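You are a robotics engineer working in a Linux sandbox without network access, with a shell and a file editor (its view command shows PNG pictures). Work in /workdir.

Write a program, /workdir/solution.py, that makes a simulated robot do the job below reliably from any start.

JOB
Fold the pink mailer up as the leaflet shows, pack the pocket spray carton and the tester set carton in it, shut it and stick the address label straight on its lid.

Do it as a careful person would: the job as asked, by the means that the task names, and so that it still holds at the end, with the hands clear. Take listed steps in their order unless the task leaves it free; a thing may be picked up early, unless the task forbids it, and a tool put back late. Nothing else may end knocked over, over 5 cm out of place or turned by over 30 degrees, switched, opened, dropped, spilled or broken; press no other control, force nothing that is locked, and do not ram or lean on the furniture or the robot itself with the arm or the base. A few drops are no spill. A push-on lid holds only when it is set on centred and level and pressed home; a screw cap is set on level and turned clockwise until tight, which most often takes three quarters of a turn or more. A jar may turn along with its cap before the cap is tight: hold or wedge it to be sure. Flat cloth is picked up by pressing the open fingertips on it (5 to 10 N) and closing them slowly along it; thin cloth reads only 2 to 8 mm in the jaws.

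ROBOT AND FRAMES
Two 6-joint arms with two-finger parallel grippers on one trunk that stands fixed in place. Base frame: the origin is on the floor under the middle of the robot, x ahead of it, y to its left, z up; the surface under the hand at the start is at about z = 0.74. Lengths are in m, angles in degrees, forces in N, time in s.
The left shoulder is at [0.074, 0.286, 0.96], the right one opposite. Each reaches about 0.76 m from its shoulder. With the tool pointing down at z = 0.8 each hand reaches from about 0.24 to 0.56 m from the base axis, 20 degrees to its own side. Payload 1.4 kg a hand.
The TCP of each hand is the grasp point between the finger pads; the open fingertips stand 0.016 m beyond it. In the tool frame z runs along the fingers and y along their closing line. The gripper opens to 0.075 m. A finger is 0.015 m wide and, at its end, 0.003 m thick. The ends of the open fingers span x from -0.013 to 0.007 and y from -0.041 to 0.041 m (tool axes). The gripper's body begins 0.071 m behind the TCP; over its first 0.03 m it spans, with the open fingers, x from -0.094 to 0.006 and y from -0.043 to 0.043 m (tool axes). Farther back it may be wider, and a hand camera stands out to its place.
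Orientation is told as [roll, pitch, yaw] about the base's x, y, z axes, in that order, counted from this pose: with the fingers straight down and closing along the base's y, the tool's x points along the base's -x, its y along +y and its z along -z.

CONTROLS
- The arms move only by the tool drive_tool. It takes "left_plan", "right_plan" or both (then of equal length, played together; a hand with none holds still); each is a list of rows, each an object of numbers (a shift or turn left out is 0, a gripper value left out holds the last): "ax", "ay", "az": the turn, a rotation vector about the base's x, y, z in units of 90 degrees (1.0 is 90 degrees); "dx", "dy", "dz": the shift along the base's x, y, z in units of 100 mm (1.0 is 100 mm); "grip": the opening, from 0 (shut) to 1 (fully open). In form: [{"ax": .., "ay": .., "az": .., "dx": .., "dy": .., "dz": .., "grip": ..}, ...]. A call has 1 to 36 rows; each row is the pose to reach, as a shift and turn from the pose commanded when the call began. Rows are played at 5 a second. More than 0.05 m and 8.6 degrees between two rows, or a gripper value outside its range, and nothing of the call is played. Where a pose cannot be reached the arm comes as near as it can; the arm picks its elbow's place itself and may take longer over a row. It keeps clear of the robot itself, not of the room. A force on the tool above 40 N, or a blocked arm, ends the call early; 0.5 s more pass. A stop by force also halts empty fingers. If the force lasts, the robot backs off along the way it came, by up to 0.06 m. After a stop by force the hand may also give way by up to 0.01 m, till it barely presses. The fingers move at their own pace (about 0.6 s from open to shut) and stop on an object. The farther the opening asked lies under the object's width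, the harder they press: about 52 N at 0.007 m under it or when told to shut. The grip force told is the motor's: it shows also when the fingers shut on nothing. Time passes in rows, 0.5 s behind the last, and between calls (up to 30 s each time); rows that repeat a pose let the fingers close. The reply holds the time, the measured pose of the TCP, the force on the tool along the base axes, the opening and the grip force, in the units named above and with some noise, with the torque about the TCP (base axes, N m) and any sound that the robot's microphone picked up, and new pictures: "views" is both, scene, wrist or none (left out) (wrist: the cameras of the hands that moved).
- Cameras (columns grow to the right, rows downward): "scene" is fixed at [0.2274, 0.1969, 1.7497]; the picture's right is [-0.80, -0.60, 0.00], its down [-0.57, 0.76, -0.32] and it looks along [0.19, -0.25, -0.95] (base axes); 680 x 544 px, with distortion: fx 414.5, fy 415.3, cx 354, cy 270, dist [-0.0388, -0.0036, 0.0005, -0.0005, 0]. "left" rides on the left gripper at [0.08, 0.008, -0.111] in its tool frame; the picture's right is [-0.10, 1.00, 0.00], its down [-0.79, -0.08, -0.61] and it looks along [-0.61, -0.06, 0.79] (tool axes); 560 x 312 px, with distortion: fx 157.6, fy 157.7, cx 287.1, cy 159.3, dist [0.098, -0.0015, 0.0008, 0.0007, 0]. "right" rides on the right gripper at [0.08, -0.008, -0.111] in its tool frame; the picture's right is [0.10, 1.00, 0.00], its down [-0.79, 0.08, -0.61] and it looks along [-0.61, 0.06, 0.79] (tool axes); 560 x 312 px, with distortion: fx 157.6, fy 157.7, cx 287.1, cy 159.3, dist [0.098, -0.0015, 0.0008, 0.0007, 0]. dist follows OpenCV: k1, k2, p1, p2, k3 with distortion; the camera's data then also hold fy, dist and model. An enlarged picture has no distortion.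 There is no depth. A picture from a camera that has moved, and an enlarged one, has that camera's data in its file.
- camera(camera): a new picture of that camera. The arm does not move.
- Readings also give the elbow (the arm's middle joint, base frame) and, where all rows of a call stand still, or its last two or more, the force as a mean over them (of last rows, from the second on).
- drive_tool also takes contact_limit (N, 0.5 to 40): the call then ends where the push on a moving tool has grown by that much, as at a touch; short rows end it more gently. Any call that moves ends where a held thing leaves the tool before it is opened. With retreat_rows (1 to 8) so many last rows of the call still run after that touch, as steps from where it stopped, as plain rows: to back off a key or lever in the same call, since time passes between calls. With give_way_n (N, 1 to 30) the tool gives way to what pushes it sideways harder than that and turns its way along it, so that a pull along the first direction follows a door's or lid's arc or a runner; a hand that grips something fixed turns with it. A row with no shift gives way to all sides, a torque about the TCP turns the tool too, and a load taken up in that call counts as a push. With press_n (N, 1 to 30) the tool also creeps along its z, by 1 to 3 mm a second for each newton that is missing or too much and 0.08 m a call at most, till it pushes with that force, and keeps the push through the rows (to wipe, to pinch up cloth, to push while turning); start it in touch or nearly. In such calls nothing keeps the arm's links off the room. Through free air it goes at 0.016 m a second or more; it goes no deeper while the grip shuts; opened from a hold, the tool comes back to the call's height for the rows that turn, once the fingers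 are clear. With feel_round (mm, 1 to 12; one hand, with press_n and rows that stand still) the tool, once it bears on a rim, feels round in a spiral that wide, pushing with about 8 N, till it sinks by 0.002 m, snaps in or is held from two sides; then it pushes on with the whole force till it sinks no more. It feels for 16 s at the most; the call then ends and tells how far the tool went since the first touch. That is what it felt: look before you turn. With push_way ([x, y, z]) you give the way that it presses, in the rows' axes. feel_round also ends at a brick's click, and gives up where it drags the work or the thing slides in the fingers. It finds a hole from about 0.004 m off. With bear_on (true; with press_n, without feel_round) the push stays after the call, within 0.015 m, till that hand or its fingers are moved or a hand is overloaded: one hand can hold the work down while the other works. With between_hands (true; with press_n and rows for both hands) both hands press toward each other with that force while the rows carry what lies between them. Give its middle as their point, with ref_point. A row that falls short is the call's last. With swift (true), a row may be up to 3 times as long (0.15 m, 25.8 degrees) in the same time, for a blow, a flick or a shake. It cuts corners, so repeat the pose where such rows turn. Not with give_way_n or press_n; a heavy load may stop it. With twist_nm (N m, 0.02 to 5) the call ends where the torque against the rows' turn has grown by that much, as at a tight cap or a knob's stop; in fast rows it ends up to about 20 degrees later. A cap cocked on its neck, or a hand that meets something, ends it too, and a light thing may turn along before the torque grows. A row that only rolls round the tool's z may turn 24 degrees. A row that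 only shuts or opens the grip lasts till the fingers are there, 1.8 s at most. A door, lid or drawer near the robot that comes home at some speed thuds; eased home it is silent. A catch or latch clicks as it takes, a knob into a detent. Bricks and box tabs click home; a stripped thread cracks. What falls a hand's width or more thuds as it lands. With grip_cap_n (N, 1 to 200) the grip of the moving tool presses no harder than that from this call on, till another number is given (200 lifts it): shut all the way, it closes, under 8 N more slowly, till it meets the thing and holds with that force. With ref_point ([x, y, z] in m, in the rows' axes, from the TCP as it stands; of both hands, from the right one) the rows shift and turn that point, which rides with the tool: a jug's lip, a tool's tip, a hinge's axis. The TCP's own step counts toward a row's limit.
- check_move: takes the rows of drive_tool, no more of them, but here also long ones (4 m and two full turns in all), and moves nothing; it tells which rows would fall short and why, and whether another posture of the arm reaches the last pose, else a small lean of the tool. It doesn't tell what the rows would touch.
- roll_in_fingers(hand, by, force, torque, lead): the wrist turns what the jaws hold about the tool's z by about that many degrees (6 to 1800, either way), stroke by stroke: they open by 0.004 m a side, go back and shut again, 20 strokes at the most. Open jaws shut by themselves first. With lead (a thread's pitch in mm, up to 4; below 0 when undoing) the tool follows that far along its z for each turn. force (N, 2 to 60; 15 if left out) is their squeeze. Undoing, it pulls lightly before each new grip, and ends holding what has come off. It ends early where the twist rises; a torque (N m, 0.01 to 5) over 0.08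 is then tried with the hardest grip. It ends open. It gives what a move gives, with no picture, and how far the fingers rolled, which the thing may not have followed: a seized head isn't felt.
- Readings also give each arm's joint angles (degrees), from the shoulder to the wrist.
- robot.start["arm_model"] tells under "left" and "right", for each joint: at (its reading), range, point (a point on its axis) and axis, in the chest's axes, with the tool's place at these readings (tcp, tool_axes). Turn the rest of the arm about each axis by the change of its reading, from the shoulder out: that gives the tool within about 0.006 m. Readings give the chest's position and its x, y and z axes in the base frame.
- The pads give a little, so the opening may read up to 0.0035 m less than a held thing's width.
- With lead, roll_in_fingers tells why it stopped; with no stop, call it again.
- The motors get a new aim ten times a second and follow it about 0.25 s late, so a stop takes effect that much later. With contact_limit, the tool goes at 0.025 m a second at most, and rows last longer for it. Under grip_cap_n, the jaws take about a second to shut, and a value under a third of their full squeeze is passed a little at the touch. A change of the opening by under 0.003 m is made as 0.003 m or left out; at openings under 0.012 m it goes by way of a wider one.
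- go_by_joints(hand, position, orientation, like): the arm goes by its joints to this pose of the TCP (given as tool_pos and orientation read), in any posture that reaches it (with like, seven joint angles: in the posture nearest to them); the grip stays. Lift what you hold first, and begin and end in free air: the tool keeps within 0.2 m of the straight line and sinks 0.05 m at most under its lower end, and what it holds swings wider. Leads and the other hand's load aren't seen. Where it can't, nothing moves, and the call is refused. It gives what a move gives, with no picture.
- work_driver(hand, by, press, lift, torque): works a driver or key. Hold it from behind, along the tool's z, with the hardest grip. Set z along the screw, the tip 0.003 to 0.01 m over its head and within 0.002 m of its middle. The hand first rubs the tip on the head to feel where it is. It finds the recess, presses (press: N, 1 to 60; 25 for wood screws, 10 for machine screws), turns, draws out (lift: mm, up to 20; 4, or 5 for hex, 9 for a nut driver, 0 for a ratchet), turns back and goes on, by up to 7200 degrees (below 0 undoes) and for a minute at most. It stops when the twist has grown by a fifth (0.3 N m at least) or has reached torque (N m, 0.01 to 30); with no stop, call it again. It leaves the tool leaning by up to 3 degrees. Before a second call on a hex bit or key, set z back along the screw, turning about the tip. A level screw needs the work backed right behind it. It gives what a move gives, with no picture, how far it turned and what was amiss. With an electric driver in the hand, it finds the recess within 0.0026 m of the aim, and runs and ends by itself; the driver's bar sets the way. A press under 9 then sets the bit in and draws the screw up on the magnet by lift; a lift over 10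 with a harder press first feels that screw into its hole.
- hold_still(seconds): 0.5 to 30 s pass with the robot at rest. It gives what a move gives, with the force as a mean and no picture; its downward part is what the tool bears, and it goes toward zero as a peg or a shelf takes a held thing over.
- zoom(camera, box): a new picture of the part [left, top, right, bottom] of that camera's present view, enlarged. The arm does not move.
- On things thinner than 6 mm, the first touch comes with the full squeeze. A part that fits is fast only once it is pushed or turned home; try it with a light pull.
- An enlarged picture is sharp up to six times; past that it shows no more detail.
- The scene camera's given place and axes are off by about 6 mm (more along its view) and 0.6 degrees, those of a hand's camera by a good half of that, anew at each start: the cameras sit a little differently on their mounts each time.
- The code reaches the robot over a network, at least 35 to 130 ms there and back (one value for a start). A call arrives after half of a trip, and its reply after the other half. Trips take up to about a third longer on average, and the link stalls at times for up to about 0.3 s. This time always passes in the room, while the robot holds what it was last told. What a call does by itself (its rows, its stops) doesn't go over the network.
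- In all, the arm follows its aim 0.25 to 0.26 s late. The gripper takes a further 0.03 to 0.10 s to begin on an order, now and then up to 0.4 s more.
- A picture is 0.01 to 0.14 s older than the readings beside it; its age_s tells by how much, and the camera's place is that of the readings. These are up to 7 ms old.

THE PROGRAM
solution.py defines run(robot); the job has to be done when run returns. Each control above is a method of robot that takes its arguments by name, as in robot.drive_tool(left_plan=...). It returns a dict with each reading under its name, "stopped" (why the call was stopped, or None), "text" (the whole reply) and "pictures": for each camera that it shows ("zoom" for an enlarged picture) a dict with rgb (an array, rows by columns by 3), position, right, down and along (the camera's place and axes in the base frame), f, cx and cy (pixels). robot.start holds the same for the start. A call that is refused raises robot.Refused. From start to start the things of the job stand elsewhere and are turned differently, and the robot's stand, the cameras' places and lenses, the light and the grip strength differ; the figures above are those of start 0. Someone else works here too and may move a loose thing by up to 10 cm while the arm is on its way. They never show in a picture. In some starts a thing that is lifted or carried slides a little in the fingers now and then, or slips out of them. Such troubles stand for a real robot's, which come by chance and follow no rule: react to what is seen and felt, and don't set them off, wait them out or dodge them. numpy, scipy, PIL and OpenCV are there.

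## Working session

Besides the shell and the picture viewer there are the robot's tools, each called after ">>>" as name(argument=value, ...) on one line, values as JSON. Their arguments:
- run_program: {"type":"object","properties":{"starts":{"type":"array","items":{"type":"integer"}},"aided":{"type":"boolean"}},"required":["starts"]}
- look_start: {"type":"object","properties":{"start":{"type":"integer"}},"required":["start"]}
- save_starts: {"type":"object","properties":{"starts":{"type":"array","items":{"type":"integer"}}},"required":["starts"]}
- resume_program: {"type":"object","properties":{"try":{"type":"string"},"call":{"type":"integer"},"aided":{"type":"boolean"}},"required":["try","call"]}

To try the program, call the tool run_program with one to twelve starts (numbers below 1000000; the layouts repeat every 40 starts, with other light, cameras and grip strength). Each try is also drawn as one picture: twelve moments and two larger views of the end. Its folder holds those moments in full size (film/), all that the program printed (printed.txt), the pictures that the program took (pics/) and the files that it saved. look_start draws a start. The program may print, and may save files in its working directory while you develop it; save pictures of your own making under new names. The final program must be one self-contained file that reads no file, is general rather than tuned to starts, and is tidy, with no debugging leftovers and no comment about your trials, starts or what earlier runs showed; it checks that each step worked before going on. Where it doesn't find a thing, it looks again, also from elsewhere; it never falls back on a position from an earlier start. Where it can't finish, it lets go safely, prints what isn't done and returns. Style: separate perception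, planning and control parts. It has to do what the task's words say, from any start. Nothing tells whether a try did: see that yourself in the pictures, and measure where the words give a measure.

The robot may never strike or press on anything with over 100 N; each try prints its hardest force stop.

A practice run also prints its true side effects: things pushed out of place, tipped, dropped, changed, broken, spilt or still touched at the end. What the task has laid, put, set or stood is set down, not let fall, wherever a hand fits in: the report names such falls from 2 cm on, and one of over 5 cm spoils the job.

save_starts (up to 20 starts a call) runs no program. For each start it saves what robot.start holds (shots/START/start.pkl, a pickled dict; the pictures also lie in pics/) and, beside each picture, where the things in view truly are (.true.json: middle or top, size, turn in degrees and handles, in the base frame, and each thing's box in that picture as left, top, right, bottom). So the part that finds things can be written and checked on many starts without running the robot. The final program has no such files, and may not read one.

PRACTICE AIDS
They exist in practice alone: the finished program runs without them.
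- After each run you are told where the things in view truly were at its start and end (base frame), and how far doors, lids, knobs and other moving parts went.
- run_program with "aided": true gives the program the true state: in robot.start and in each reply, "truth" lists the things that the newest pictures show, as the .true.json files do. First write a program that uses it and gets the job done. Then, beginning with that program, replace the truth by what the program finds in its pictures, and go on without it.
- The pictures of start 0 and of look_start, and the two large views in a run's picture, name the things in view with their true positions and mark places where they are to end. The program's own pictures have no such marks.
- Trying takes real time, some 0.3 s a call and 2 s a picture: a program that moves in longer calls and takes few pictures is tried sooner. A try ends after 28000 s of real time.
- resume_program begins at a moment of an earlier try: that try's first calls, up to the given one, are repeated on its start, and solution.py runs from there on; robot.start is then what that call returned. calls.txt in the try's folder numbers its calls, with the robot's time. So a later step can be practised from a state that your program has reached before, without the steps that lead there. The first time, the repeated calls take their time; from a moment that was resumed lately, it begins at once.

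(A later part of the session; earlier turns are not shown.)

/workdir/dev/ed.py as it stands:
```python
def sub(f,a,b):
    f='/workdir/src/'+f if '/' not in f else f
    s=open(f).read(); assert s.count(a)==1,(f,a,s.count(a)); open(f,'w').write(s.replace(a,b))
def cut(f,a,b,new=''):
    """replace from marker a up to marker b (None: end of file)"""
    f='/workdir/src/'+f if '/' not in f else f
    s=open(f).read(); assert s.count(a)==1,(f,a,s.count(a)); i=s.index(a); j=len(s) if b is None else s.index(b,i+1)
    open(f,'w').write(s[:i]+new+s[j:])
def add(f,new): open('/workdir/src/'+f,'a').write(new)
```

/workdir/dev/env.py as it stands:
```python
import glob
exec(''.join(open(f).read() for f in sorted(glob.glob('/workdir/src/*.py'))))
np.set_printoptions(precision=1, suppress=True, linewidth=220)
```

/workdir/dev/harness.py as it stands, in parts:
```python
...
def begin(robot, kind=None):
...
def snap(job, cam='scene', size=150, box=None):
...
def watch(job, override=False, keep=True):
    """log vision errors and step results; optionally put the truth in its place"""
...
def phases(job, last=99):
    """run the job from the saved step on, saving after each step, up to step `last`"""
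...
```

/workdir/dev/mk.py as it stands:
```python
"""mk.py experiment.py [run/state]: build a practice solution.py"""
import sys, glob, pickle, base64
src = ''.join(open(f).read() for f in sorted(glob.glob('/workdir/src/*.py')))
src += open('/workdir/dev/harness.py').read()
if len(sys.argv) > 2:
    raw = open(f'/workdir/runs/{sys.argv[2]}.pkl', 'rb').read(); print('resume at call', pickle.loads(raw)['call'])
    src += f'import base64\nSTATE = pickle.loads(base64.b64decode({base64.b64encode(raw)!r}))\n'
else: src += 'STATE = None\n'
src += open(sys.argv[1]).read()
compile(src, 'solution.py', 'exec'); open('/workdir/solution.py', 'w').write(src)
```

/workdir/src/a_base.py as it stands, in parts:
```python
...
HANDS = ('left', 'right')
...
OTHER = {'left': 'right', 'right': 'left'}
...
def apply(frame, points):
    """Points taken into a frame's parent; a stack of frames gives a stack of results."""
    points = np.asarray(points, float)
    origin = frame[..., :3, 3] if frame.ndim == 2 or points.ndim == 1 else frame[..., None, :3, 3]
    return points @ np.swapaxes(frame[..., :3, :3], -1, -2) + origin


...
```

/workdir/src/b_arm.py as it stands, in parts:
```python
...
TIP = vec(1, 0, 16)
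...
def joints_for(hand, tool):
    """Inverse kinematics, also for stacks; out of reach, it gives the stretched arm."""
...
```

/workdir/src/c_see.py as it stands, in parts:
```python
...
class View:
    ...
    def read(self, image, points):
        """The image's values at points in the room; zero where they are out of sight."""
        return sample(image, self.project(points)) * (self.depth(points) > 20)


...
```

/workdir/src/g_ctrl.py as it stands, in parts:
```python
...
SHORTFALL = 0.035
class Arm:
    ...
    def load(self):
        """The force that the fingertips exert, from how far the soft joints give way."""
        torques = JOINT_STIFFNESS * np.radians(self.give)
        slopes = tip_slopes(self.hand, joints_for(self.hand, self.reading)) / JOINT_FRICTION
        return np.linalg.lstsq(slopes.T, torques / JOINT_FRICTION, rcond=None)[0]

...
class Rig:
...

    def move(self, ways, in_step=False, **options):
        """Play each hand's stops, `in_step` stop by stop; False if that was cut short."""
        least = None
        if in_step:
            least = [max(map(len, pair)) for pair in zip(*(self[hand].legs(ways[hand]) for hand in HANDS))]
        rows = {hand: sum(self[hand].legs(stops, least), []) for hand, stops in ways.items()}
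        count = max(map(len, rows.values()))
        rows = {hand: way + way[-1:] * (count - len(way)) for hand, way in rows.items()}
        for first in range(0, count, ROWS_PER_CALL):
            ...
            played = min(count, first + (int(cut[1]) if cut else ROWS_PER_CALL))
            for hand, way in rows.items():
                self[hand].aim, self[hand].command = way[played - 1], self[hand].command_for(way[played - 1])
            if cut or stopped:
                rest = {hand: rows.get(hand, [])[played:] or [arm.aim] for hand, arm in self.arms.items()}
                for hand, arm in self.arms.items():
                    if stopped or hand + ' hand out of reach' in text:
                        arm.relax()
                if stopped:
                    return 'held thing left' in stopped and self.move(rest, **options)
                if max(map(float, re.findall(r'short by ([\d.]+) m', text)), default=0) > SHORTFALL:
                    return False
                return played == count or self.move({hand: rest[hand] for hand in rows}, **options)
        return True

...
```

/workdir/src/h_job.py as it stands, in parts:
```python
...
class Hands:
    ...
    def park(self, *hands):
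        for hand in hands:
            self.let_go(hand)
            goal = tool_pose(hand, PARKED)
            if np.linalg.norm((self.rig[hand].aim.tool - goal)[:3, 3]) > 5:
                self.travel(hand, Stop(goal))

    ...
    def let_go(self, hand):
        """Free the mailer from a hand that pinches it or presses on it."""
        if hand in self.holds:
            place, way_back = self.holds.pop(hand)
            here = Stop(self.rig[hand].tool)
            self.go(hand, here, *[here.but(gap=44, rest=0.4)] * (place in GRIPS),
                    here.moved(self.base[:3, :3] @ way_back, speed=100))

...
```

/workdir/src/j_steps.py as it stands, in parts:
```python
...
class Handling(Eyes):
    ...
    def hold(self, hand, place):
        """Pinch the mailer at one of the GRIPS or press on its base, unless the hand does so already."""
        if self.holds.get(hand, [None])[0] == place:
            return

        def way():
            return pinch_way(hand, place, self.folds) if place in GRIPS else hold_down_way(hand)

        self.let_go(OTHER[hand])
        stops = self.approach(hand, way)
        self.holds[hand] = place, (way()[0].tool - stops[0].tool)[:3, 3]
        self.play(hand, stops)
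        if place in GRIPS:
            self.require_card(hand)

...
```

>>> resume_program(try="075_start7", call=276, aided=true)

```text
start 7: the program crashed; ended at 1467 s after 1052 calls; force stops 0; side effects: none; picture: runs/077_start7/film.png
truly, at the start (base frame, m): pink mailer middle [0.374, 0.027, 0.741], turned -110.0 degrees; pocket spray carton middle [0.369, 0.295, 0.749], turned -34.0 degrees; pink mailer inside top [0.378, 0.025, 0.742], turned -110.0 degrees; tester set carton middle [0.517, 0.297, 0.748], turned -145.0 degrees; address label middle [0.433, -0.366, 0.815], turned -95.0 degrees; pink mailer left front ear middle [0.335, 0.153, 0.741], turned to -0.0 degrees (shut 90.0, open 0.0); pink mailer left wall top middle [0.424, 0.167, 0.741], turned to -0.0 degrees (shut 90.0, open 0.0); pink mailer left inner wall middle [0.434, 0.196, 0.741], turned to -0.0 degrees (shut 90.0, open 0.0); pink mailer left outer wall middle [0.413, 0.136, 0.741], turned to -0.0 degrees (shut 90.0, open 0.0); pink mailer right front ear middle [0.264, -0.047, 0.741], turned to -0.0 degrees (shut 90.0, open 0.0); pink mailer right wall top middle [0.324, -0.114, 0.741], turned to -0.0 degrees (shut 90.0, open 0.0); pink mailer right outer wall middle [0.335, -0.083, 0.741], turned to -0.0 degrees (shut 90.0, open 0.0); pink mailer right inner wall middle [0.314, -0.143, 0.741], turned to -0.0 degrees (shut 90.0, open 0.0); pink mailer front wall middle [0.298, 0.053, 0.741], turned to 0.0 degrees (shut 90.0, open 0.0); pink mailer left back ear middle [0.484, 0.101, 0.741], turned to 0.0 degrees (shut 90.0, open 0.0); pink mailer right back ear middle [0.413, -0.1, 0.741], turned to 0.0 degrees (shut 90.0, open 0.0)
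truly, at the end (base frame, m): pink mailer middle [0.396, 0.014, 0.741], turned -90.0 degrees; pocket spray carton middle [0.394, 0.012, 0.751], turned -90.0 degrees; pink mailer inside top [0.4, 0.014, 0.742], turned -90.0 degrees; tester set carton middle [0.39, 0.012, 0.769], turned 91.0 degrees; address label middle [0.433, -0.366, 0.815], turned -95.0 degrees; pink mailer lid middle [0.448, 0.014, 0.85], turned to 0.3 degrees (shut 90.0, open 0.0); pink mailer tuck flap middle [0.448, 0.014, 0.925], turned to 0.2 degrees (shut 90.0, open 0.0); pink mailer front wall middle [0.345, 0.014, 0.77], turned to 89.9 degrees (shut 90.0, open 0.0); pink mailer right wall top middle [0.396, -0.07, 0.8], turned to 83.7 degrees (shut 90.0, open 0.0); pink mailer left wall top middle [0.396, 0.099, 0.8], turned to 82.3 degrees (shut 90.0, open 0.0); pink mailer back wall middle [0.447, 0.014, 0.771], turned to 89.5 degrees (shut 90.0, open 0.0); pink mailer right lid wing middle [0.448, -0.085, 0.85], turned to 0.2 degrees (shut 90.0, open 0.0); pink mailer left lid wing middle [0.448, 0.113, 0.85], turned to -0.0 degrees (shut 90.0, open 0.0); pink mailer left inner wall middle [0.396, 0.095, 0.772], turned to 96.9 degrees (shut 90.0, open 0.0); pink mailer right outer wall middle [0.396, -0.073, 0.771], turned to 89.5 degrees (shut 90.0, open 0.0); pink mailer left outer wall middle [0.396, 0.101, 0.771], turned to 89.6 degrees (shut 90.0, open 0.0)
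truly, parts that move: pink mailer left front ear turns from 90 (shut) to 0 (open) degrees: -0 at the start, -0 to 93.1 on the way, 89.4 at the end; pink mailer left wall top turns from 90 (shut) to 0 (open) degrees: -0 at the start, -0 to 90 on the way, 82.3 at the end; pink mailer left inner wall turns from 90 (shut) to 0 (open) degrees: -0 at the start, -0 to 109.5 on the way, 96.9 at the end; pink mailer left outer wall turns from 90 (shut) to 0 (open) degrees: -0 at the start, -0 to 89.9 on the way, 89.6 at the end; pink mailer right front ear turns from 90 (shut) to 0 (open) degrees: -0 at the start, -0 to -0 on the way, -0 at the end; pink mailer right wall top turns from 90 (shut) to 0 (open) degrees: -0 at the start, -0 to 83.9 on the way, 83.7 at the end; pink mailer right outer wall turns from 90 (shut) to 0 (open) degrees: -0 at the start, -0 to 89.6 on the way, 89.5 at the end; pink mailer right inner wall turns from 90 (shut) to 0 (open) degrees: -0 at the start, -0 to 95.5 on the way, 95.5 at the end
topped on its way')
            ~~~~~~~~~~~~~^^^^^^^^^^^^^^^^^
  File "solution.py", line 1650, in move
    return played == count or self.move({hand: rest[hand] for hand in rows}, **options)
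                              ~~~~~~~~~^^^^^^^^^^^^^^^^^^^^^^^^^^^^^^^^^^^^^^^^^^^^^^^^
  File "solution.py", line 1650, in move
    return played == count or self.move({hand: rest[hand] for hand in rows}, **options)
                              ~~~~~~~~~^^^^^^^^^^^^^^^^^^^^^^^^^^^^^^^^^^^^^^^^^^^^^^^^
  File "solution.py", line 1650, in move
    return played == count or self.move({hand: rest[hand] for hand in rows}, **options)
                              ~~~~~~~~~^^^^^^^^^^^^^^^^^^^^^^^^^^^^^^^^^^^^^^^^^^^^^^^^
  [Previous line repeated 971 more times]
  File "solution.py", line 1626, in move
    rows = {hand: sum(self[hand].legs(stops, least), []) for hand, stops in ways.items()}
                      ~~~~~~~~~~~~~~~^^^^^^^^^^^^^^
  File "solution.py", line 1567, in legs
    first, last = self.command_for(here), self.command_for(there)
                  ~~~~~~~~~~~~~~~~^^^^^^
  File "solution.py", line 1556, in command_for
    return self.shifted(stop.tool, give + self.sag - self.offsets)
           ~~~~~~~~~~~~^^^^^^^^^^^^^^^^^^^^^^^^^^^^^^^^^^^^^^^^^^^
  File "solution.py", line 1518, in shifted
    return tool_pose(self.hand, joints + offsets) @ inverse(tool_pose(self.hand, joints)) @ tool
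           ~~~~~~~~~^^^^^^^^^^^^^^^^^^^^^^^^^^^^^
  File "solution.py", line 226, in tool_pose
    return arm_places(hand, joints)[2]
           ~~~~~~~~~~^^^^^^^^^^^^^^
  File "solution.py", line 216, in arm_places
    z = link * sind(side) + s * cosd(side) * np.cross(UP, out)
                                             ~~~~~~~~^^^^^^^^^
    a = moveaxis(a, axisa, -1)
    source = normalize_axis_tuple(source, a.ndim, 'source')
    axis = tuple(normalize_axis_index(ax, ndim, argname) for ax in axis)
                ^^^^^^^^^^^^^^^^^^^^^^^^^^^^^^^^^^^^^^^^^^^^^^^^^^^^^^^^
RecursionError: maximum recursion depth exceeded
```

```bash
cd /workdir; uniq -c runs/077_start7/printed.txt | head -24 | cut -c1-200; cat > /tmp/a.py <<'E'
exec(open('/workdir/dev/env.py').read())
import pickle,glob
f=sorted(glob.glob('/workdir/runs/077_start7/s*.pkl'))[-1]; S=pickle.load(open(f,'rb')); print(f,S['job']['base'][:2,3],S['job']['holds'])
for h in HANDS: t=S['arms'][h]['aim'][0]; print(h,apply(t,TIP),joints_for(h,t))
E
python3 /tmp/a.py
```

```text
      1 squeezed: l[-80 -12 28] lag[-4 -1 -6] F[0 1 -3] g8 box[5 -3 0]y-1 fe-=90 i-=110 o-=90 t-=71
      1 !! ['heard: click']
      1 seat_tab: l[-81 -47 87] lag[-2 0 0] F[-1 -1 0] g24 box[4 -2 0]y-1 i-=97 t-=82
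      1 roll_side_wall l l<-1,-1,-1> m<-5,-2,0 o-91/90 t-90/82 i-90/97> 
      1 [s14 303] lock_side_wall l 
      1 [s15 303] pack spray l<-2,-3,-0> sp<-3,3,-0> 
      1 [s16 326] pack tester l<-4,-1,-0> te<-2,-4,-1> 
      1 [s17 345]   check: (row 12: the arm would meet the other arm; short by 0.017 m and 11.0 degrees; no
      1   check: (row 9: the arm would meet the other arm; short by 0.006 m and 4.0 degrees; no c
      2   check: (row 8: the arm would meet the other arm; short by 0.009 m and 6.0 degrees; no c
      1   check: (row 8: the arm would meet the other arm; short by 0.005 m and 4.0 degrees; no c
      1 !! ['right hand short: row 14 (row 14: the arm would meet the other arm; short by 0.007 m and 4.0 degrees)']
      1 !! ['right hand short: row 1 (row 1: the arm would meet the other arm; short by 0.009 m and 5.0 degrees)']
      1 !! ['right hand short: row 1 (row 1: the arm would meet the other arm; short by 0.006 m and 4.0 degrees)']
      2 !! ['right hand short: row 1 (row 1: the arm would meet the other arm; short by 0.007 m and 4.0 degrees)']
      1 !! ['right hand short: row 1 (row 1: the arm would meet the other arm; short by 0.006 m and 4.0 degrees)']
      4 !! ['right hand short: row 1 (row 1: the arm would meet the other arm; short by 0.007 m and 4.0 degrees)']
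      1 !! ['right hand short: row 1 (row 1: the arm would meet the other arm; short by 0.008 m and 4.0 degrees)']
      2 !! ['right hand short: row 1 (row 1: the arm would meet the other arm; short by 0.007 m and 4.0 degrees)']
      1 !! ['right hand short: row 1 (row 1: the arm would meet the other arm; short by 0.006 m and 4.0 degrees)']
      3 !! ['right hand short: row 1 (row 1: the arm would meet the other arm; short by 0.007 m and 4.0 degrees)']
      1 !! ['right hand short: row 1 (row 1: the arm would meet the other arm; short by 0.008 m and 4.0 degrees)']
      7 !! ['right hand short: row 1 (row 1: the arm would meet the other arm; short by 0.007 m and 4.0 degrees)']
      1 !! ['right hand short: row 1 (row 1: the arm would meet the other arm; short by 0.006 m and 4.0 degrees)']
/workdir/runs/077_start7/s17.pkl [391.   16.7] {}
left [375.7  16.1 852.9] [ 48.2  39.8  76.7  58.7  84.7 -40.7]
right [ 268.9 -475.3  967.4] [-40.   5.  98.  72.  90.   0.]
```

```bash
cd /workdir; cat > /tmp/e.py <<'E'
exec(open('/workdir/dev/ed.py').read())
sub('j_steps.py', "        self.let_go(OTHER[hand])\n        stops", "        self.park(OTHER[hand])\n        stops")
sub('g_ctrl.py', "def move(self, ways, in_step=False, **options):", "def move(self, ways, in_step=False, resumes=6, **options):")
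sub('g_ctrl.py', """                if stopped:
                    return 'held thing left' in stopped and self.move(rest, **options)
                if max(map(float, re.findall(r'short by ([\\d.]+) m', text)), default=0) > SHORTFALL:
                    return False
                return played == count or self.move({hand: rest[hand] for hand in rows}, **options)
""", """                short = max(map(float, re.findall(r'short by ([\\d.]+) m', text)), default=0)
                if not stopped and played == count:
                    return short < SHORTFALL
                harmless = 'held thing left' in stopped if stopped else short < SHORTFALL
                return harmless and resumes > 0 and self.move(rest, resumes=resumes - 1, **options)
""")
E
python3 /tmp/e.py; cat > dev/x1.py <<'E'
def run(robot):
    job = begin(robot); watch(job, True); OPT['stop'] = True
    phases(job); snap(job)
E
python3 dev/mk.py dev/x1.py 077_start7/s17
```

```text
resume at call 345
```

>>> resume_program(try="077_start7", call=345, aided=true)

```text
start 7: the program ran to its end; ended at 886 s after 99 calls; force stops 0; side effects: none; picture: runs/078_start7/film.png
truly, at the start (base frame, m): pink mailer middle [0.374, 0.027, 0.741], turned -110.0 degrees; pocket spray carton middle [0.369, 0.295, 0.749], turned -34.0 degrees; pink mailer inside top [0.378, 0.025, 0.742], turned -110.0 degrees; tester set carton middle [0.517, 0.297, 0.748], turned -145.0 degrees; address label middle [0.433, -0.366, 0.815], turned -95.0 degrees; pink mailer left front ear middle [0.335, 0.153, 0.741], turned to -0.0 degrees (shut 90.0, open 0.0); pink mailer left wall top middle [0.424, 0.167, 0.741], turned to -0.0 degrees (shut 90.0, open 0.0); pink mailer left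 inner wall middle [0.434, 0.196, 0.741], turned to -0.0 degrees (shut 90.0, open 0.0); pink mailer left outer wall middle [0.413, 0.136, 0.741], turned to -0.0 degrees (shut 90.0, open 0.0); pink mailer right front ear middle [0.264, -0.047, 0.741], turned to -0.0 degrees (shut 90.0, open 0.0); pink mailer right wall top middle [0.324, -0.114, 0.741], turned to -0.0 degrees (shut 90.0, open 0.0); pink mailer right outer wall middle [0.335, -0.083, 0.741], turned to -0.0 degrees (shut 90.0, open 0.0); pink mailer right inner wall middle [0.314, -0.143, 0.741], turned to -0.0 degrees (shut 90.0, open 0.0); pink mailer front wall middle [0.298, 0.053, 0.741], turned to 0.0 degrees (shut 90.0, open 0.0); pink mailer left back ear middle [0.484, 0.101, 0.741], turned to 0.0 degrees (shut 90.0, open 0.0); pink mailer right back ear middle [0.413, -0.1, 0.741], turned to 0.0 degrees (shut 90.0, open 0.0)
truly, at the end (base frame, m): pink mailer middle [0.388, 0.013, 0.741], turned -88.0 degrees; address label middle [0.39, -0.006, 0.799], turned -88.0 degrees; pink mailer lid middle [0.388, 0.013, 0.798], turned to 91.5 degrees (shut 90.0, open 0.0); pink mailer front wall middle [0.336, 0.011, 0.77], turned to 89.3 degrees (shut 90.0, open 0.0); pink mailer tuck flap middle [0.339, 0.011, 0.769], turned to 88.0 degrees (shut 90.0, open 0.0); pink mailer right wall top middle [0.39, -0.072, 0.8], turned to 83.6 degrees (shut 90.0, open 0.0); pink mailer right front ear middle [0.361, -0.072, 0.769], turned to 89.4 degrees (shut 90.0, open 0.0); pink mailer right inner wall middle [0.39, -0.068, 0.772], turned to 95.6 degrees (shut 90.0, open 0.0); pink mailer right outer wall middle [0.39, -0.074, 0.771], turned to 89.6 degrees (shut 90.0, open 0.0); pink mailer back wall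 middle [0.438, 0.014, 0.771], turned to 91.0 degrees (shut 90.0, open 0.0); pink mailer left lid wing middle [0.386, 0.086, 0.776], turned to 101.1 degrees (shut 90.0, open 0.0); pink mailer left wall top middle [0.385, 0.097, 0.8], turned to 82.3 degrees (shut 90.0, open 0.0); pink mailer left front ear middle [0.356, 0.096, 0.769], turned to 89.4 degrees (shut 90.0, open 0.0); pink mailer left inner wall middle [0.385, 0.094, 0.772], turned to 96.9 degrees (shut 90.0, open 0.0); pink mailer left outer wall middle [0.385, 0.1, 0.771], turned to 89.6 degrees (shut 90.0, open 0.0); label feeder middle [0.476, -0.369, 0.777], turned -95.0 degrees
truly, parts that move: pink mailer left front ear turns from 90 (shut) to 0 (open) degrees: -0 at the start, -0 to 93.1 on the way, 89.4 at the end; pink mailer left wall top turns from 90 (shut) to 0 (open) degrees: -0 at the start, -0 to 90 on the way, 82.3 at the end; pink mailer left inner wall turns from 90 (shut) to 0 (open) degrees: -0 at the start, -0 to 109.5 on the way, 96.9 at the end; pink mailer left outer wall turns from 90 (shut) to 0 (open) degrees: -0 at the start, -0 to 89.9 on the way, 89.6 at the end; pink mailer right front ear turns from 90 (shut) to 0 (open) degrees: -0 at the start, -0 to 89.4 on the way, 89.4 at the end; pink mailer right wall top turns from 90 (shut) to 0 (open) degrees: -0 at the start, -0 to 83.9 on the way, 83.6 at the end; pink mailer right outer wall turns from 90 (shut) to 0 (open) degrees: -0 at the start, -0 to 89.6 on the way, 89.6 at the end; pink mailer right inner wall turns from 90 (shut) to 0 (open) degrees: -0 at the start, -0 to 95.6 on the way, 95.6 at the end
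bring r tuck(391,17,-89) r<1,-1,-0> 
[s18 357] fold_wing l l<-3,-2,0> m<-3,-1,-0 w-95/101> w-=101
[s19 371] fold_wing r l<-2,-2,-0> r<1,-1,-0> m<1,-1,-0 w+105/102> w+=102
[s20 396] fold_tuck l m<-4,0,0 T43/46> T=46
[s21 402] shut_lid l l<-4,-1,0> m<-4,-1,0 L90/91 w+90/102 w-90/101> B=91 L=91 T=88
[s22 419] take_label r<1,-1,0> la<2,-3,-0> MOVED 
[s23 430] press_label r<2,-1,-1> MOVED 
[s24 443]
```

```bash
cd /workdir && wc -l src/*.py dev/*.py | tail -40 && cat src/a_base.py && cat dev/harness.py && cat dev/mk.py
```

```text
   193 src/a_base.py
   134 src/b_arm.py
   498 src/c_see.py
   101 src/e_plan.py
   316 src/f_moves.py
   229 src/f_places.py
   218 src/g_ctrl.py
   101 src/h_job.py
   141 src/i_eyes.py
   332 src/j_steps.py
    34 dev/dry.py
    25 dev/e1.py
    18 dev/e2.py
     9 dev/ed.py
     3 dev/env.py
   171 dev/harness.py
     8 dev/lay.py
    97 dev/lib0.py
    10 dev/mk.py
    12 dev/mont.py
    33 dev/off.py
    20 dev/rect.py
    23 dev/state.py
     3 dev/x1.py
    12 dev/x2.py
    24 dev/x3.py
     5 dev/x4.py
     5 dev/x5.py
    27 dev/x6.py
    32 dev/x7.py
  2834 total
"""Fold the pink mailer, pack both cartons, shut it and stick the label on its lid.

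All lengths inside the program are millimetres and all angles degrees.
Mailer axes: u to the right, v from the front wall towards the lid, w upwards.
"""
import re
from contextlib import suppress

import cv2
import numpy as np
from scipy.spatial import ConvexHull, cKDTree
from scipy.spatial.transform import Rotation

# ============================================================== geometry

TABLE = 740.0
HANDS = ('left', 'right')
SIDE = {'left': 1, 'right': -1}
OTHER = {'left': 'right', 'right': 'left'}
MARK = {'left': '-', 'right': '+'}
DOWN = np.diag([-1.0, 1.0, -1.0])


class Failure(Exception):
    """A step that could not be made to work."""


def require(condition, complaint):
    if not condition:
        raise Failure(complaint)


def vec(*parts):
    return np.array(parts, float)


def unit(v):
    v = np.asarray(v, float)
    return v / np.linalg.norm(v)


def sind(angle):
    return np.sin(np.radians(angle))


def cosd(angle):
    return np.cos(np.radians(angle))


def wrap(angle, period=360):
    return (angle + period / 2) % period - period / 2


def turn(rotvec):
    """Rotation matrix of a rotation vector given in degrees."""
    return cv2.Rodrigues(np.radians(np.asarray(rotvec, float)))[0]


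def turn_of(matrix):
    return Rotation.from_matrix(matrix).as_rotvec(degrees=True)


def pose(position=(0, 0, 0), rotation=np.eye(3)):
    out = np.eye(4)
    out[:3, :3], out[:3, 3] = rotation, position
    return out


def about(point, rotvec):
    """The rigid motion that turns about an axis through a point."""
    rotation = turn(rotvec)
    return pose(point - rotation @ point, rotation)


def flat_pose(x, y, yaw):
    return pose((x, y, TABLE), turn((0, 0, yaw)))


def yaw_of(frame):
    return np.degrees(np.arctan2(frame[1, 0], frame[0, 0]))


def apart(first, second, lever=100):
    """How far two level poses differ, a turn counted at the end of a lever."""
    return np.hypot(np.linalg.norm((first - second)[:2, 3]),
                    lever * np.radians(wrap(yaw_of(first) - yaw_of(second))))


def inverse(frame):
    return pose(-frame[:3, :3].T @ frame[:3, 3], frame[:3, :3].T)


def apply(frame, points):
    """Points taken into a frame's parent; a stack of frames gives a stack of results."""
    points = np.asarray(points, float)
    origin = frame[..., :3, 3] if frame.ndim == 2 or points.ndim == 1 else frame[..., None, :3, 3]
    return points @ np.swapaxes(frame[..., :3, :3], -1, -2) + origin


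def dot(a, b):
    return (a * b).sum(-1)


def arc(centre, radius, first, last, count):
    return [(centre[0] + radius * cosd(a), centre[1] + radius * sind(a))
            for a in np.linspace(first, last, count)]


def along_edges(polygon, spacing):
    """Evenly spaced points on a polygon's edges, with the direction of their edge."""
    points, ways = [], []
    for a, b in zip(polygon, np.roll(polygon, -1, 0)):
        count = max(1, round(np.linalg.norm(b - a) / spacing))
        points += [a + (b - a) * (k + 0.5) / count for k in range(count)]
        ways += [unit(b - a)] * count
    return np.array(points), np.array(ways)


# ============================================================== the mailer's shape

CARD = 1.6
HALF_U, HALF_V = 87.0, 51.3
WALL = 58.5
EAR_U, WING_U = 84.2, 77.2
TOP_U, INNER_U, FLAP_END = 145.5, 151.4, 208.3
LID_V, TUCK_V, TUCK_END = 109.7, 209.4, 262.5


class Panel:
    """One flat piece of the blank and the crease that joins it to its parent."""

    def __init__(self, parent, pivot, axis, outline):
        self.parent = parent
        self.pivot, self.axis = vec(*pivot, CARD / 2), vec(*axis, 0)
        self.outline = np.array([(u, v, CARD / 2) for u, v in outline])


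def mailer_panels():
    """The panels by name; '+' marks those on the +u side and '-' those opposite."""
    def both_sides(half):
        return half + [(-u, v) for u, v in half[::-1]]

    panels = {
        'base': Panel(None, (0, 0), (0, 0), both_sides([(HALF_U, -HALF_V), (HALF_U, HALF_V)])),
        'front': Panel('base', (0, -HALF_V), (-1, 0), both_sides(
            arc((0, -LID_V), 11, 75, 0, 4) + [(85, -LID_V), (85, -HALF_V)])),
        'back': Panel('base', (0, HALF_V), (1, 0), both_sides([(85, HALF_V), (85, LID_V)])),
        'lid': Panel('back', (0, LID_V), (1, 0), both_sides([(78, LID_V), (78, TUCK_V)])),
        'tuck': Panel('lid', (0, TUCK_V), (1, 0), both_sides(
            [(73, TUCK_V)] + arc((53, TUCK_END - 20), 20, 0, 90, 5)))}
    ear = [(EAR_U, 54), (127, 54), (131.3, 58), (131.3, 92), (106, 107), (EAR_U, 108.5)]
    wing = [(WING_U, 112.5), (86, 114), (92, 116.5), (102, 123.3), (113, 134.7), (122, 146.7),
            (127.3, 155.5), (127.3, 187), (WING_U, 204.5)]
    for mark, s in (('+', 1), ('-', -1)):
        def add(name, parent, outline):
            panels[name + mark] = Panel(parent, (s * outline[0][0], 0), (0, -s),
                                        [(s * u, v) for u, v in outline])

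        def strip(u0, v0, u1, v1):
            return [(u0, -v0), (u1, -v1), (u1, v1), (u0, v0)]

        add('front ear', 'front', [(u, -v) for u, v in ear])
        add('back ear', 'back', ear)
        add('outer', 'base', strip(HALF_U, 52.5, TOP_U, 52.5))
        add('top', 'outer' + mark, strip(TOP_U, 48.7, INNER_U, 48.7))
        add('inner', 'top' + mark, strip(INNER_U, 48.3, FLAP_END, 45.5))
        add('wing', 'lid', wing)
    return panels


PANELS = mailer_panels()
CREASES = [name for name in PANELS if name != 'base']


def panel_frames(base, folds):
    """For each panel, the motion that takes it from the flat blank to its folded place."""
    frames = {'base': base}
    for name in CREASES:
        panel = PANELS[name]
        angle = folds.get(name, 0)
        frames[name] = frames[panel.parent]
        if angle:
            frames[name] = frames[name] @ about(panel.pivot, panel.axis * angle)
    return frames


# ============================================================== the other things' shapes
# Label axes: u across, v along it from the free end to the far end, origin at its middle.

CARTONS = {'spray': vec(95, 52, 18), 'tester': vec(82, 46, 17)}
LABEL = vec(60, 80)
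FEEDER = vec(120, 118, 75)
FEEDER_BEHIND_LABEL = 43.0


import pickle, time
np.set_printoptions(precision=1, suppress=True, linewidth=220)
LAST = {}; KNOWN = {}; SEEN = {}; OPT = dict(split=(), quiet=False)
NAMES = {'pink mailer ' + k: v for k, v in {'front wall': 'front', 'back wall': 'back', 'lid': 'lid', 'tuck flap': 'tuck', **{f'{s} {a}': b + m for s, m in (('left', '-'), ('right', '+')) for a, b in (('front ear', 'front ear'), ('back ear', 'back ear'), ('outer wall', 'outer'), ('wall top', 'top'), ('inner wall', 'inner'), ('lid wing', 'wing'))}}.items()}
SHORT = {'front': 'F', 'back': 'B', 'lid': 'L', 'tuck': 'T', **{a + m: b + m for m in '+-' for a, b in (('front ear', 'fe'), ('back ear', 'be'), ('outer', 'o'), ('top', 't'), ('inner', 'i'), ('wing', 'w'))}}
def note(*a):
    print(*[round(float(x), 2) if isinstance(x, (float, np.floating)) else x for x in a])
def absorb(t):
    if t is None: return
    LAST['truth'] = t = t['things'] if isinstance(t, dict) else t
    SEEN.update({x['name']: x for x in t}); KNOWN.update({NAMES[x['name']]: x['now'] for x in t if x['name'] in NAMES})
def angles(every=False):
    was = LAST.setdefault('shown', {}); o = []
    for k, v in sorted(KNOWN.items()):
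        if abs(v - was.get(k, 0)) >= 1.5 or (every and abs(v) > 1.5): o.append(f'{SHORT[k]}={v:.0f}'); was[k] = v
    return ' '.join(o)
def true_place(name):
    t = SEEN[name]; return LAST.get('gauge', np.eye(4)) @ flat_pose(t['centre'][0] * 1000, t['centre'][1] * 1000, t['yaw'])
def true_base(): return true_place('pink mailer')
class Spy:
    def __init__(s, robot): s.robot = robot; s.start = robot.start; s.Refused = robot.Refused; s.n = 0; absorb(robot.start.get('truth'))
    def __getattr__(s, name):
        def call(**kw):
            r = getattr(s.robot, name)(**kw); s.n += 1
            absorb(r.get('truth') or None)
            if 'time_s' in r: LAST['t'] = r['time_s']
            ex = [l for l in r['text'].split('\n') if l and not l.startswith(('left_', 'right_', 'chest', 'time_s', 'left joints', 'right joints', 'truth', 'stops so far'))]
            if r.get('stopped'): print('!!STOP', r['stopped'][:110])
            elif name == 'check_move':
                if 'short' in r['text']: print('  check:', r['text'][r['text'].find('('):][:80])
            elif ex and name not in ('camera', 'zoom'): print('!!', [e.replace('out of reach, approached as far as the arm can', 'short')[:130] for e in ex])
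            return r
        return call
def st(job, tag, *hands):
    aided = LAST.get('truth') is not None
    if aided: [job.rig.robot.camera(camera=c) for c in (*hands[:1], 'scene')]
    base = np.eye(4) if job.base is None else job.base; inv = inverse(base); out = ''
    def I(v): return '[' + ' '.join(str(int(round(x))) for x in v) + ']'
    for h in hands:
        a = job.rig[h]; out += f' {h[0]}{I(apply(inv, a.tip))} lag{I(inv[:3,:3] @ a.lag)} F{I(inv[:3,:3] @ a.load)} g{a.gap:.0f}'
    if aided and 'pink mailer' in SEEN and job.base is not None:
        m = SEEN['pink mailer']; out += f' box{I(apply(inv, true_base()[:3, 3] + UP * (m["centre"][2] * 1000 - 741)))}y{wrap(yaw_of(true_base()) - yaw_of(base)):.0f}' + (f't{m["tilt"]}' if m['tilt'] else '')
    print(f'{tag}:{out} {angles()}')
def save(job, name):
    r = job.rig
    d = dict(arms={h: dict(sag=r[h].sag, offsets=r[h].offsets, mount=r[h].mount, command=r[h].command, aim=(r[h].aim.tool, r[h].aim.gap, r[h].aim.push)) for h in HANDS},
             known=KNOWN, seen=SEEN, scene_error=r.scene_error, scene_place=r.scene_place, call=r.robot.n + (STATE['call'] if STATE else 0),
             heard='click' * ('click' in r.heard), gains=r.gains, table=job.table and vars(job.table),
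             job={k: v for k, v in job.__dict__.items() if k not in ('rig', 'survey', 'scene', 'table', 'overviews', 'label_grip') and not callable(v)})
    if hasattr(job, 'label_grip'): g = job.label_grip; d['grip'] = (g.slope, g.askew, g.flip)
    pickle.dump(d, open(name + '.pkl', 'wb')); print(f"[{name} {d['call']}]", end=' ')
def trace(job, *names):
    """print the state after these methods; ways of steps named in OPT['split'] stop by stop"""
    for name in names:
        def wrapped(*a, _f=getattr(job, name), _n=name, **k):
            hands = [h for h in a[:1] if isinstance(h, str) and h in HANDS]
            if _n == 'let_go' and a[0] not in job.holds: return
            try: return _f(*a, **k)
            finally: st(job, ' '.join([_n] + [x for x in a[1:] if isinstance(x, str)]), *hands)
        setattr(job, name, wrapped)
def slowly(job, hand, way, marks=None, tag=''):
    job.travel(hand, way[0].placed(job.base))
    for k, s in enumerate(way[1:], 1):
        job.play(hand, [s])
        if (marks is None and s.rest) or (marks and k in marks) or k == len(way) - 1: st(job, f'{tag}{k}', hand)
def begin(robot, kind=None):
    spy = Spy(robot)
    if STATE:
        spy.start = dict(spy.hold_still(seconds=0.5)); spy.start['pictures'] = {'scene': spy.camera(camera='scene')['pictures']['scene']}
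    job = (kind or globals().get('Job', Eyes))(spy)
    if STATE:
        for h in HANDS: job.rig[h].__dict__.update(STATE['arms'][h]); job.rig[h].aim = Stop(*job.rig[h].aim)
        job.rig.scene_error = STATE['scene_error']; job.rig.gains = STATE['gains']; job.rig.heard = STATE.get('heard', ''); job.__dict__.update(STATE['job']); job.overviews = []
        if 'grip' in STATE: job.label_grip = LabelGrip(*STATE['grip'])
        if STATE['table']: job.table = Table.__new__(Table); job.table.__dict__.update(STATE['table'])
        KNOWN.update(STATE.get('known', {})); SEEN.update(STATE.get('seen', {}))
        LAST['gauge'] = getattr(job, 'gauge', np.eye(4)); angles()
    job.scene = job.rig.placed('scene', spy.start['pictures']['scene'])
    return job
SNAPS = []
def snap(job, cam='scene', size=150, box=None):
    if cam == 'scene': v = job.rig.view('scene', job.scene.box_round(apply(job.base, [(a * size, b * size, c) for a in (-1, 1) for b in (-1, 1) for c in (0, 100)])))
    else: v = job.rig.view(cam, box)
    h = 270; SNAPS.append(cv2.resize(v.rgb, (v.rgb.shape[1] * h // v.rgb.shape[0], h), interpolation=cv2.INTER_AREA))
    rows, row = [], []
    for im in SNAPS:
        if sum(i.shape[1] for i in row) + im.shape[1] > 1100: rows.append(row); row = []
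        row.append(im)
    rows = [np.hstack(r) for r in rows + [row]]; w = max(r.shape[1] for r in rows)
    cv2.imwrite('snaps.png', np.vstack([np.pad(r, ((0, 0), (0, w - r.shape[1]), (0, 0))) for r in rows])[..., ::-1])
    return v
def set_gauge(job):
    job.rig.view('scene'); LAST['gauge'] = np.eye(4); job.gauge = LAST['gauge'] = job.base @ inverse(true_base())
TRUE_NAMES = dict(spray='pocket spray carton', tester='tester set carton', label='address label')
def cheat(job):
    job.rig.view('scene'); job.base = true_base(); job.folds.update(KNOWN)
def errors(job):
    for k, n in TRUE_NAMES.items():
        if k in job.places and n in SEEN: t = true_place(n); print(k, job.places[k][:2, 3], 'err', (job.places[k] - t)[:2, 3], round(wrap(yaw_of(job.places[k]) - yaw_of(t), 180 + 180 * (k == 'label'))), end='; ')
    print()

def P(b): return f'({b[0,3]:.0f},{b[1,3]:.0f},{yaw_of(b):.0f})'
def verr(job, names=()):
    if LAST.get('truth') is None or 'pink mailer' not in SEEN: return ''
    e = inverse(true_base()) @ job.base
    return f'<{e[0,3]:.0f},{e[1,3]:.0f},{yaw_of(e):.0f}' + ''.join(f' {SHORT[k]}{v:.0f}/{KNOWN[k]:.0f}' for k, v in job.folds.items() if k in KNOWN and (k in names or abs(v - KNOWN[k]) > 8)) + '>'
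def watch(job, override=False, keep=True):
    """log vision errors and step results; optionally put the truth in its place"""
    aided = LAST.get('truth') is not None; last = []; out = []
    def flush(): print(' '.join(out)); out.clear()
    def wrap_method(name, f): g = getattr(job, name); setattr(job, name, lambda *a, **k: f(g, *a, **k))
    def mview(g, *a, **k):
        v = g(*a, **k); last[:] = [v]; LAST['before'] = (job.base, dict(job.folds)); return v
    def dump(tag):
        if not (aided and keep and last): return
        v = last[0]; job.rig.robot.camera(camera='scene'); LAST['n'] = n = job.rig.robot.n + (STATE['call'] if STATE else 0)
        pickle.dump(dict(tag=tag, rgb=v.rgb, frame=v.frame, focal=v.focal, centre=v.centre, dist=v.distortion, clear=v.clear, hand=v.hand, gains=job.rig.gains[v.hand], before=LAST['before'],
                         got=(job.base, dict(job.folds)), base=true_base(), folds=dict(KNOWN)), open(f'view{n:04d}.pkl', 'wb'))
    def look(g, hand):
        try: g(hand)
        except Failure as e:
            out.append('LOST')
            if not override: dump(('look',)); raise
        dump(('look',)); out.append(hand[0] + verr(job))
        if override: job.base = true_base(); job.folds.update(KNOWN)
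    def measure(g, hand, creases, angles, *a):
        r = g(hand, creases, angles, *a); dump(('measure', creases, angles)); out.append('m' + (verr(job, creases) or f'{r:.0f}'))
        if override: job.base = true_base(); job.folds.update(KNOWN); r = KNOWN.get(creases[0], r)
        return r
    def look_at(g, name):
        g(name)
        if aided and TRUE_NAMES[name] in SEEN:
            e = inverse(true_place(TRUE_NAMES[name])) @ job.places[name]; out.append(f'{name[:2]}<{e[0,3]:.0f},{e[1,3]:.0f},{wrap(yaw_of(e), 180):.0f}>')
    def insist(g, step, *a, **k):
        def logged(*a):
            tag = ' '.join([step.__name__] + [x[0] if x in HANDS else x for x in a if isinstance(x, str)])
            try: r = step(*a)
            except Failure as e:
                out.insert(0, f'FAIL {tag}: {e}'); out.append(angles()); flush()
                if OPT.get('snap_fail', True) and len(SNAPS) < 8: snap(job)
                if OPT.get('stop'): raise SystemExit
                raise
            if step.__name__ == 'calibrate' and aided: set_gauge(job)
            out.insert(0, tag + (P(job.base) if step.__name__ in ('lay_out_blank', 'bring') else '')); out.append(angles()); flush(); return r
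        return g(logged, *a, **k)
    for n, f in dict(mailer_view=mview, look=look, measure=measure, look_at=look_at, insist=insist).items(): wrap_method(n, f)
    moved = globals()['was_moved']
    def was_moved(*a):
        r = moved(*a)
        if r: out.append('MOVED')
        return r and not override
    globals()['was_moved'] = was_moved
    return out
PHASES = ['get_ready', 'fold_walls', 'fold_sides', 'pack_cartons', 'shut', 'label']
def phases(job, last=99):
    """run the job from the saved step on, saving after each step, up to step `last`"""
    count = [0, 0]; job.done = getattr(job, 'done', 0); insist, park = job.insist, job.park
    def counted(step, *a, **k):
        if count[1]: return insist(step, *a, **k)
        count[0] += 1
        if count[0] <= job.done: return
        if count[0] > last: raise SystemExit
        count[1] = 1; insist(step, *a, **k); count[1] = 0; job.done = count[0]
        if count[0] >= 3 and OPT.get('save', True): save(job, f's{count[0]}')
    job.insist = counted; job.park = lambda *h: None if count[0] < job.done else park(*h)
    if job.done: job.find_things = lambda: None
    try:
        for p in PHASES: getattr(job, p)()
    except (Failure, SystemExit) as e: print('GAVE UP', e)
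"""mk.py experiment.py [run/state]: build a practice solution.py"""
import sys, glob, pickle, base64
src = ''.join(open(f).read() for f in sorted(glob.glob('/workdir/src/*.py')))
src += open('/workdir/dev/harness.py').read()
if len(sys.argv) > 2:
    raw = open(f'/workdir/runs/{sys.argv[2]}.pkl', 'rb').read(); print('resume at call', pickle.loads(raw)['call'])
    src += f'import base64\nSTATE = pickle.loads(base64.b64decode({base64.b64encode(raw)!r}))\n'
else: src += 'STATE = None\n'
src += open(sys.argv[1]).read()
compile(src, 'solution.py', 'exec'); open('/workdir/solution.py', 'w').write(src)
```

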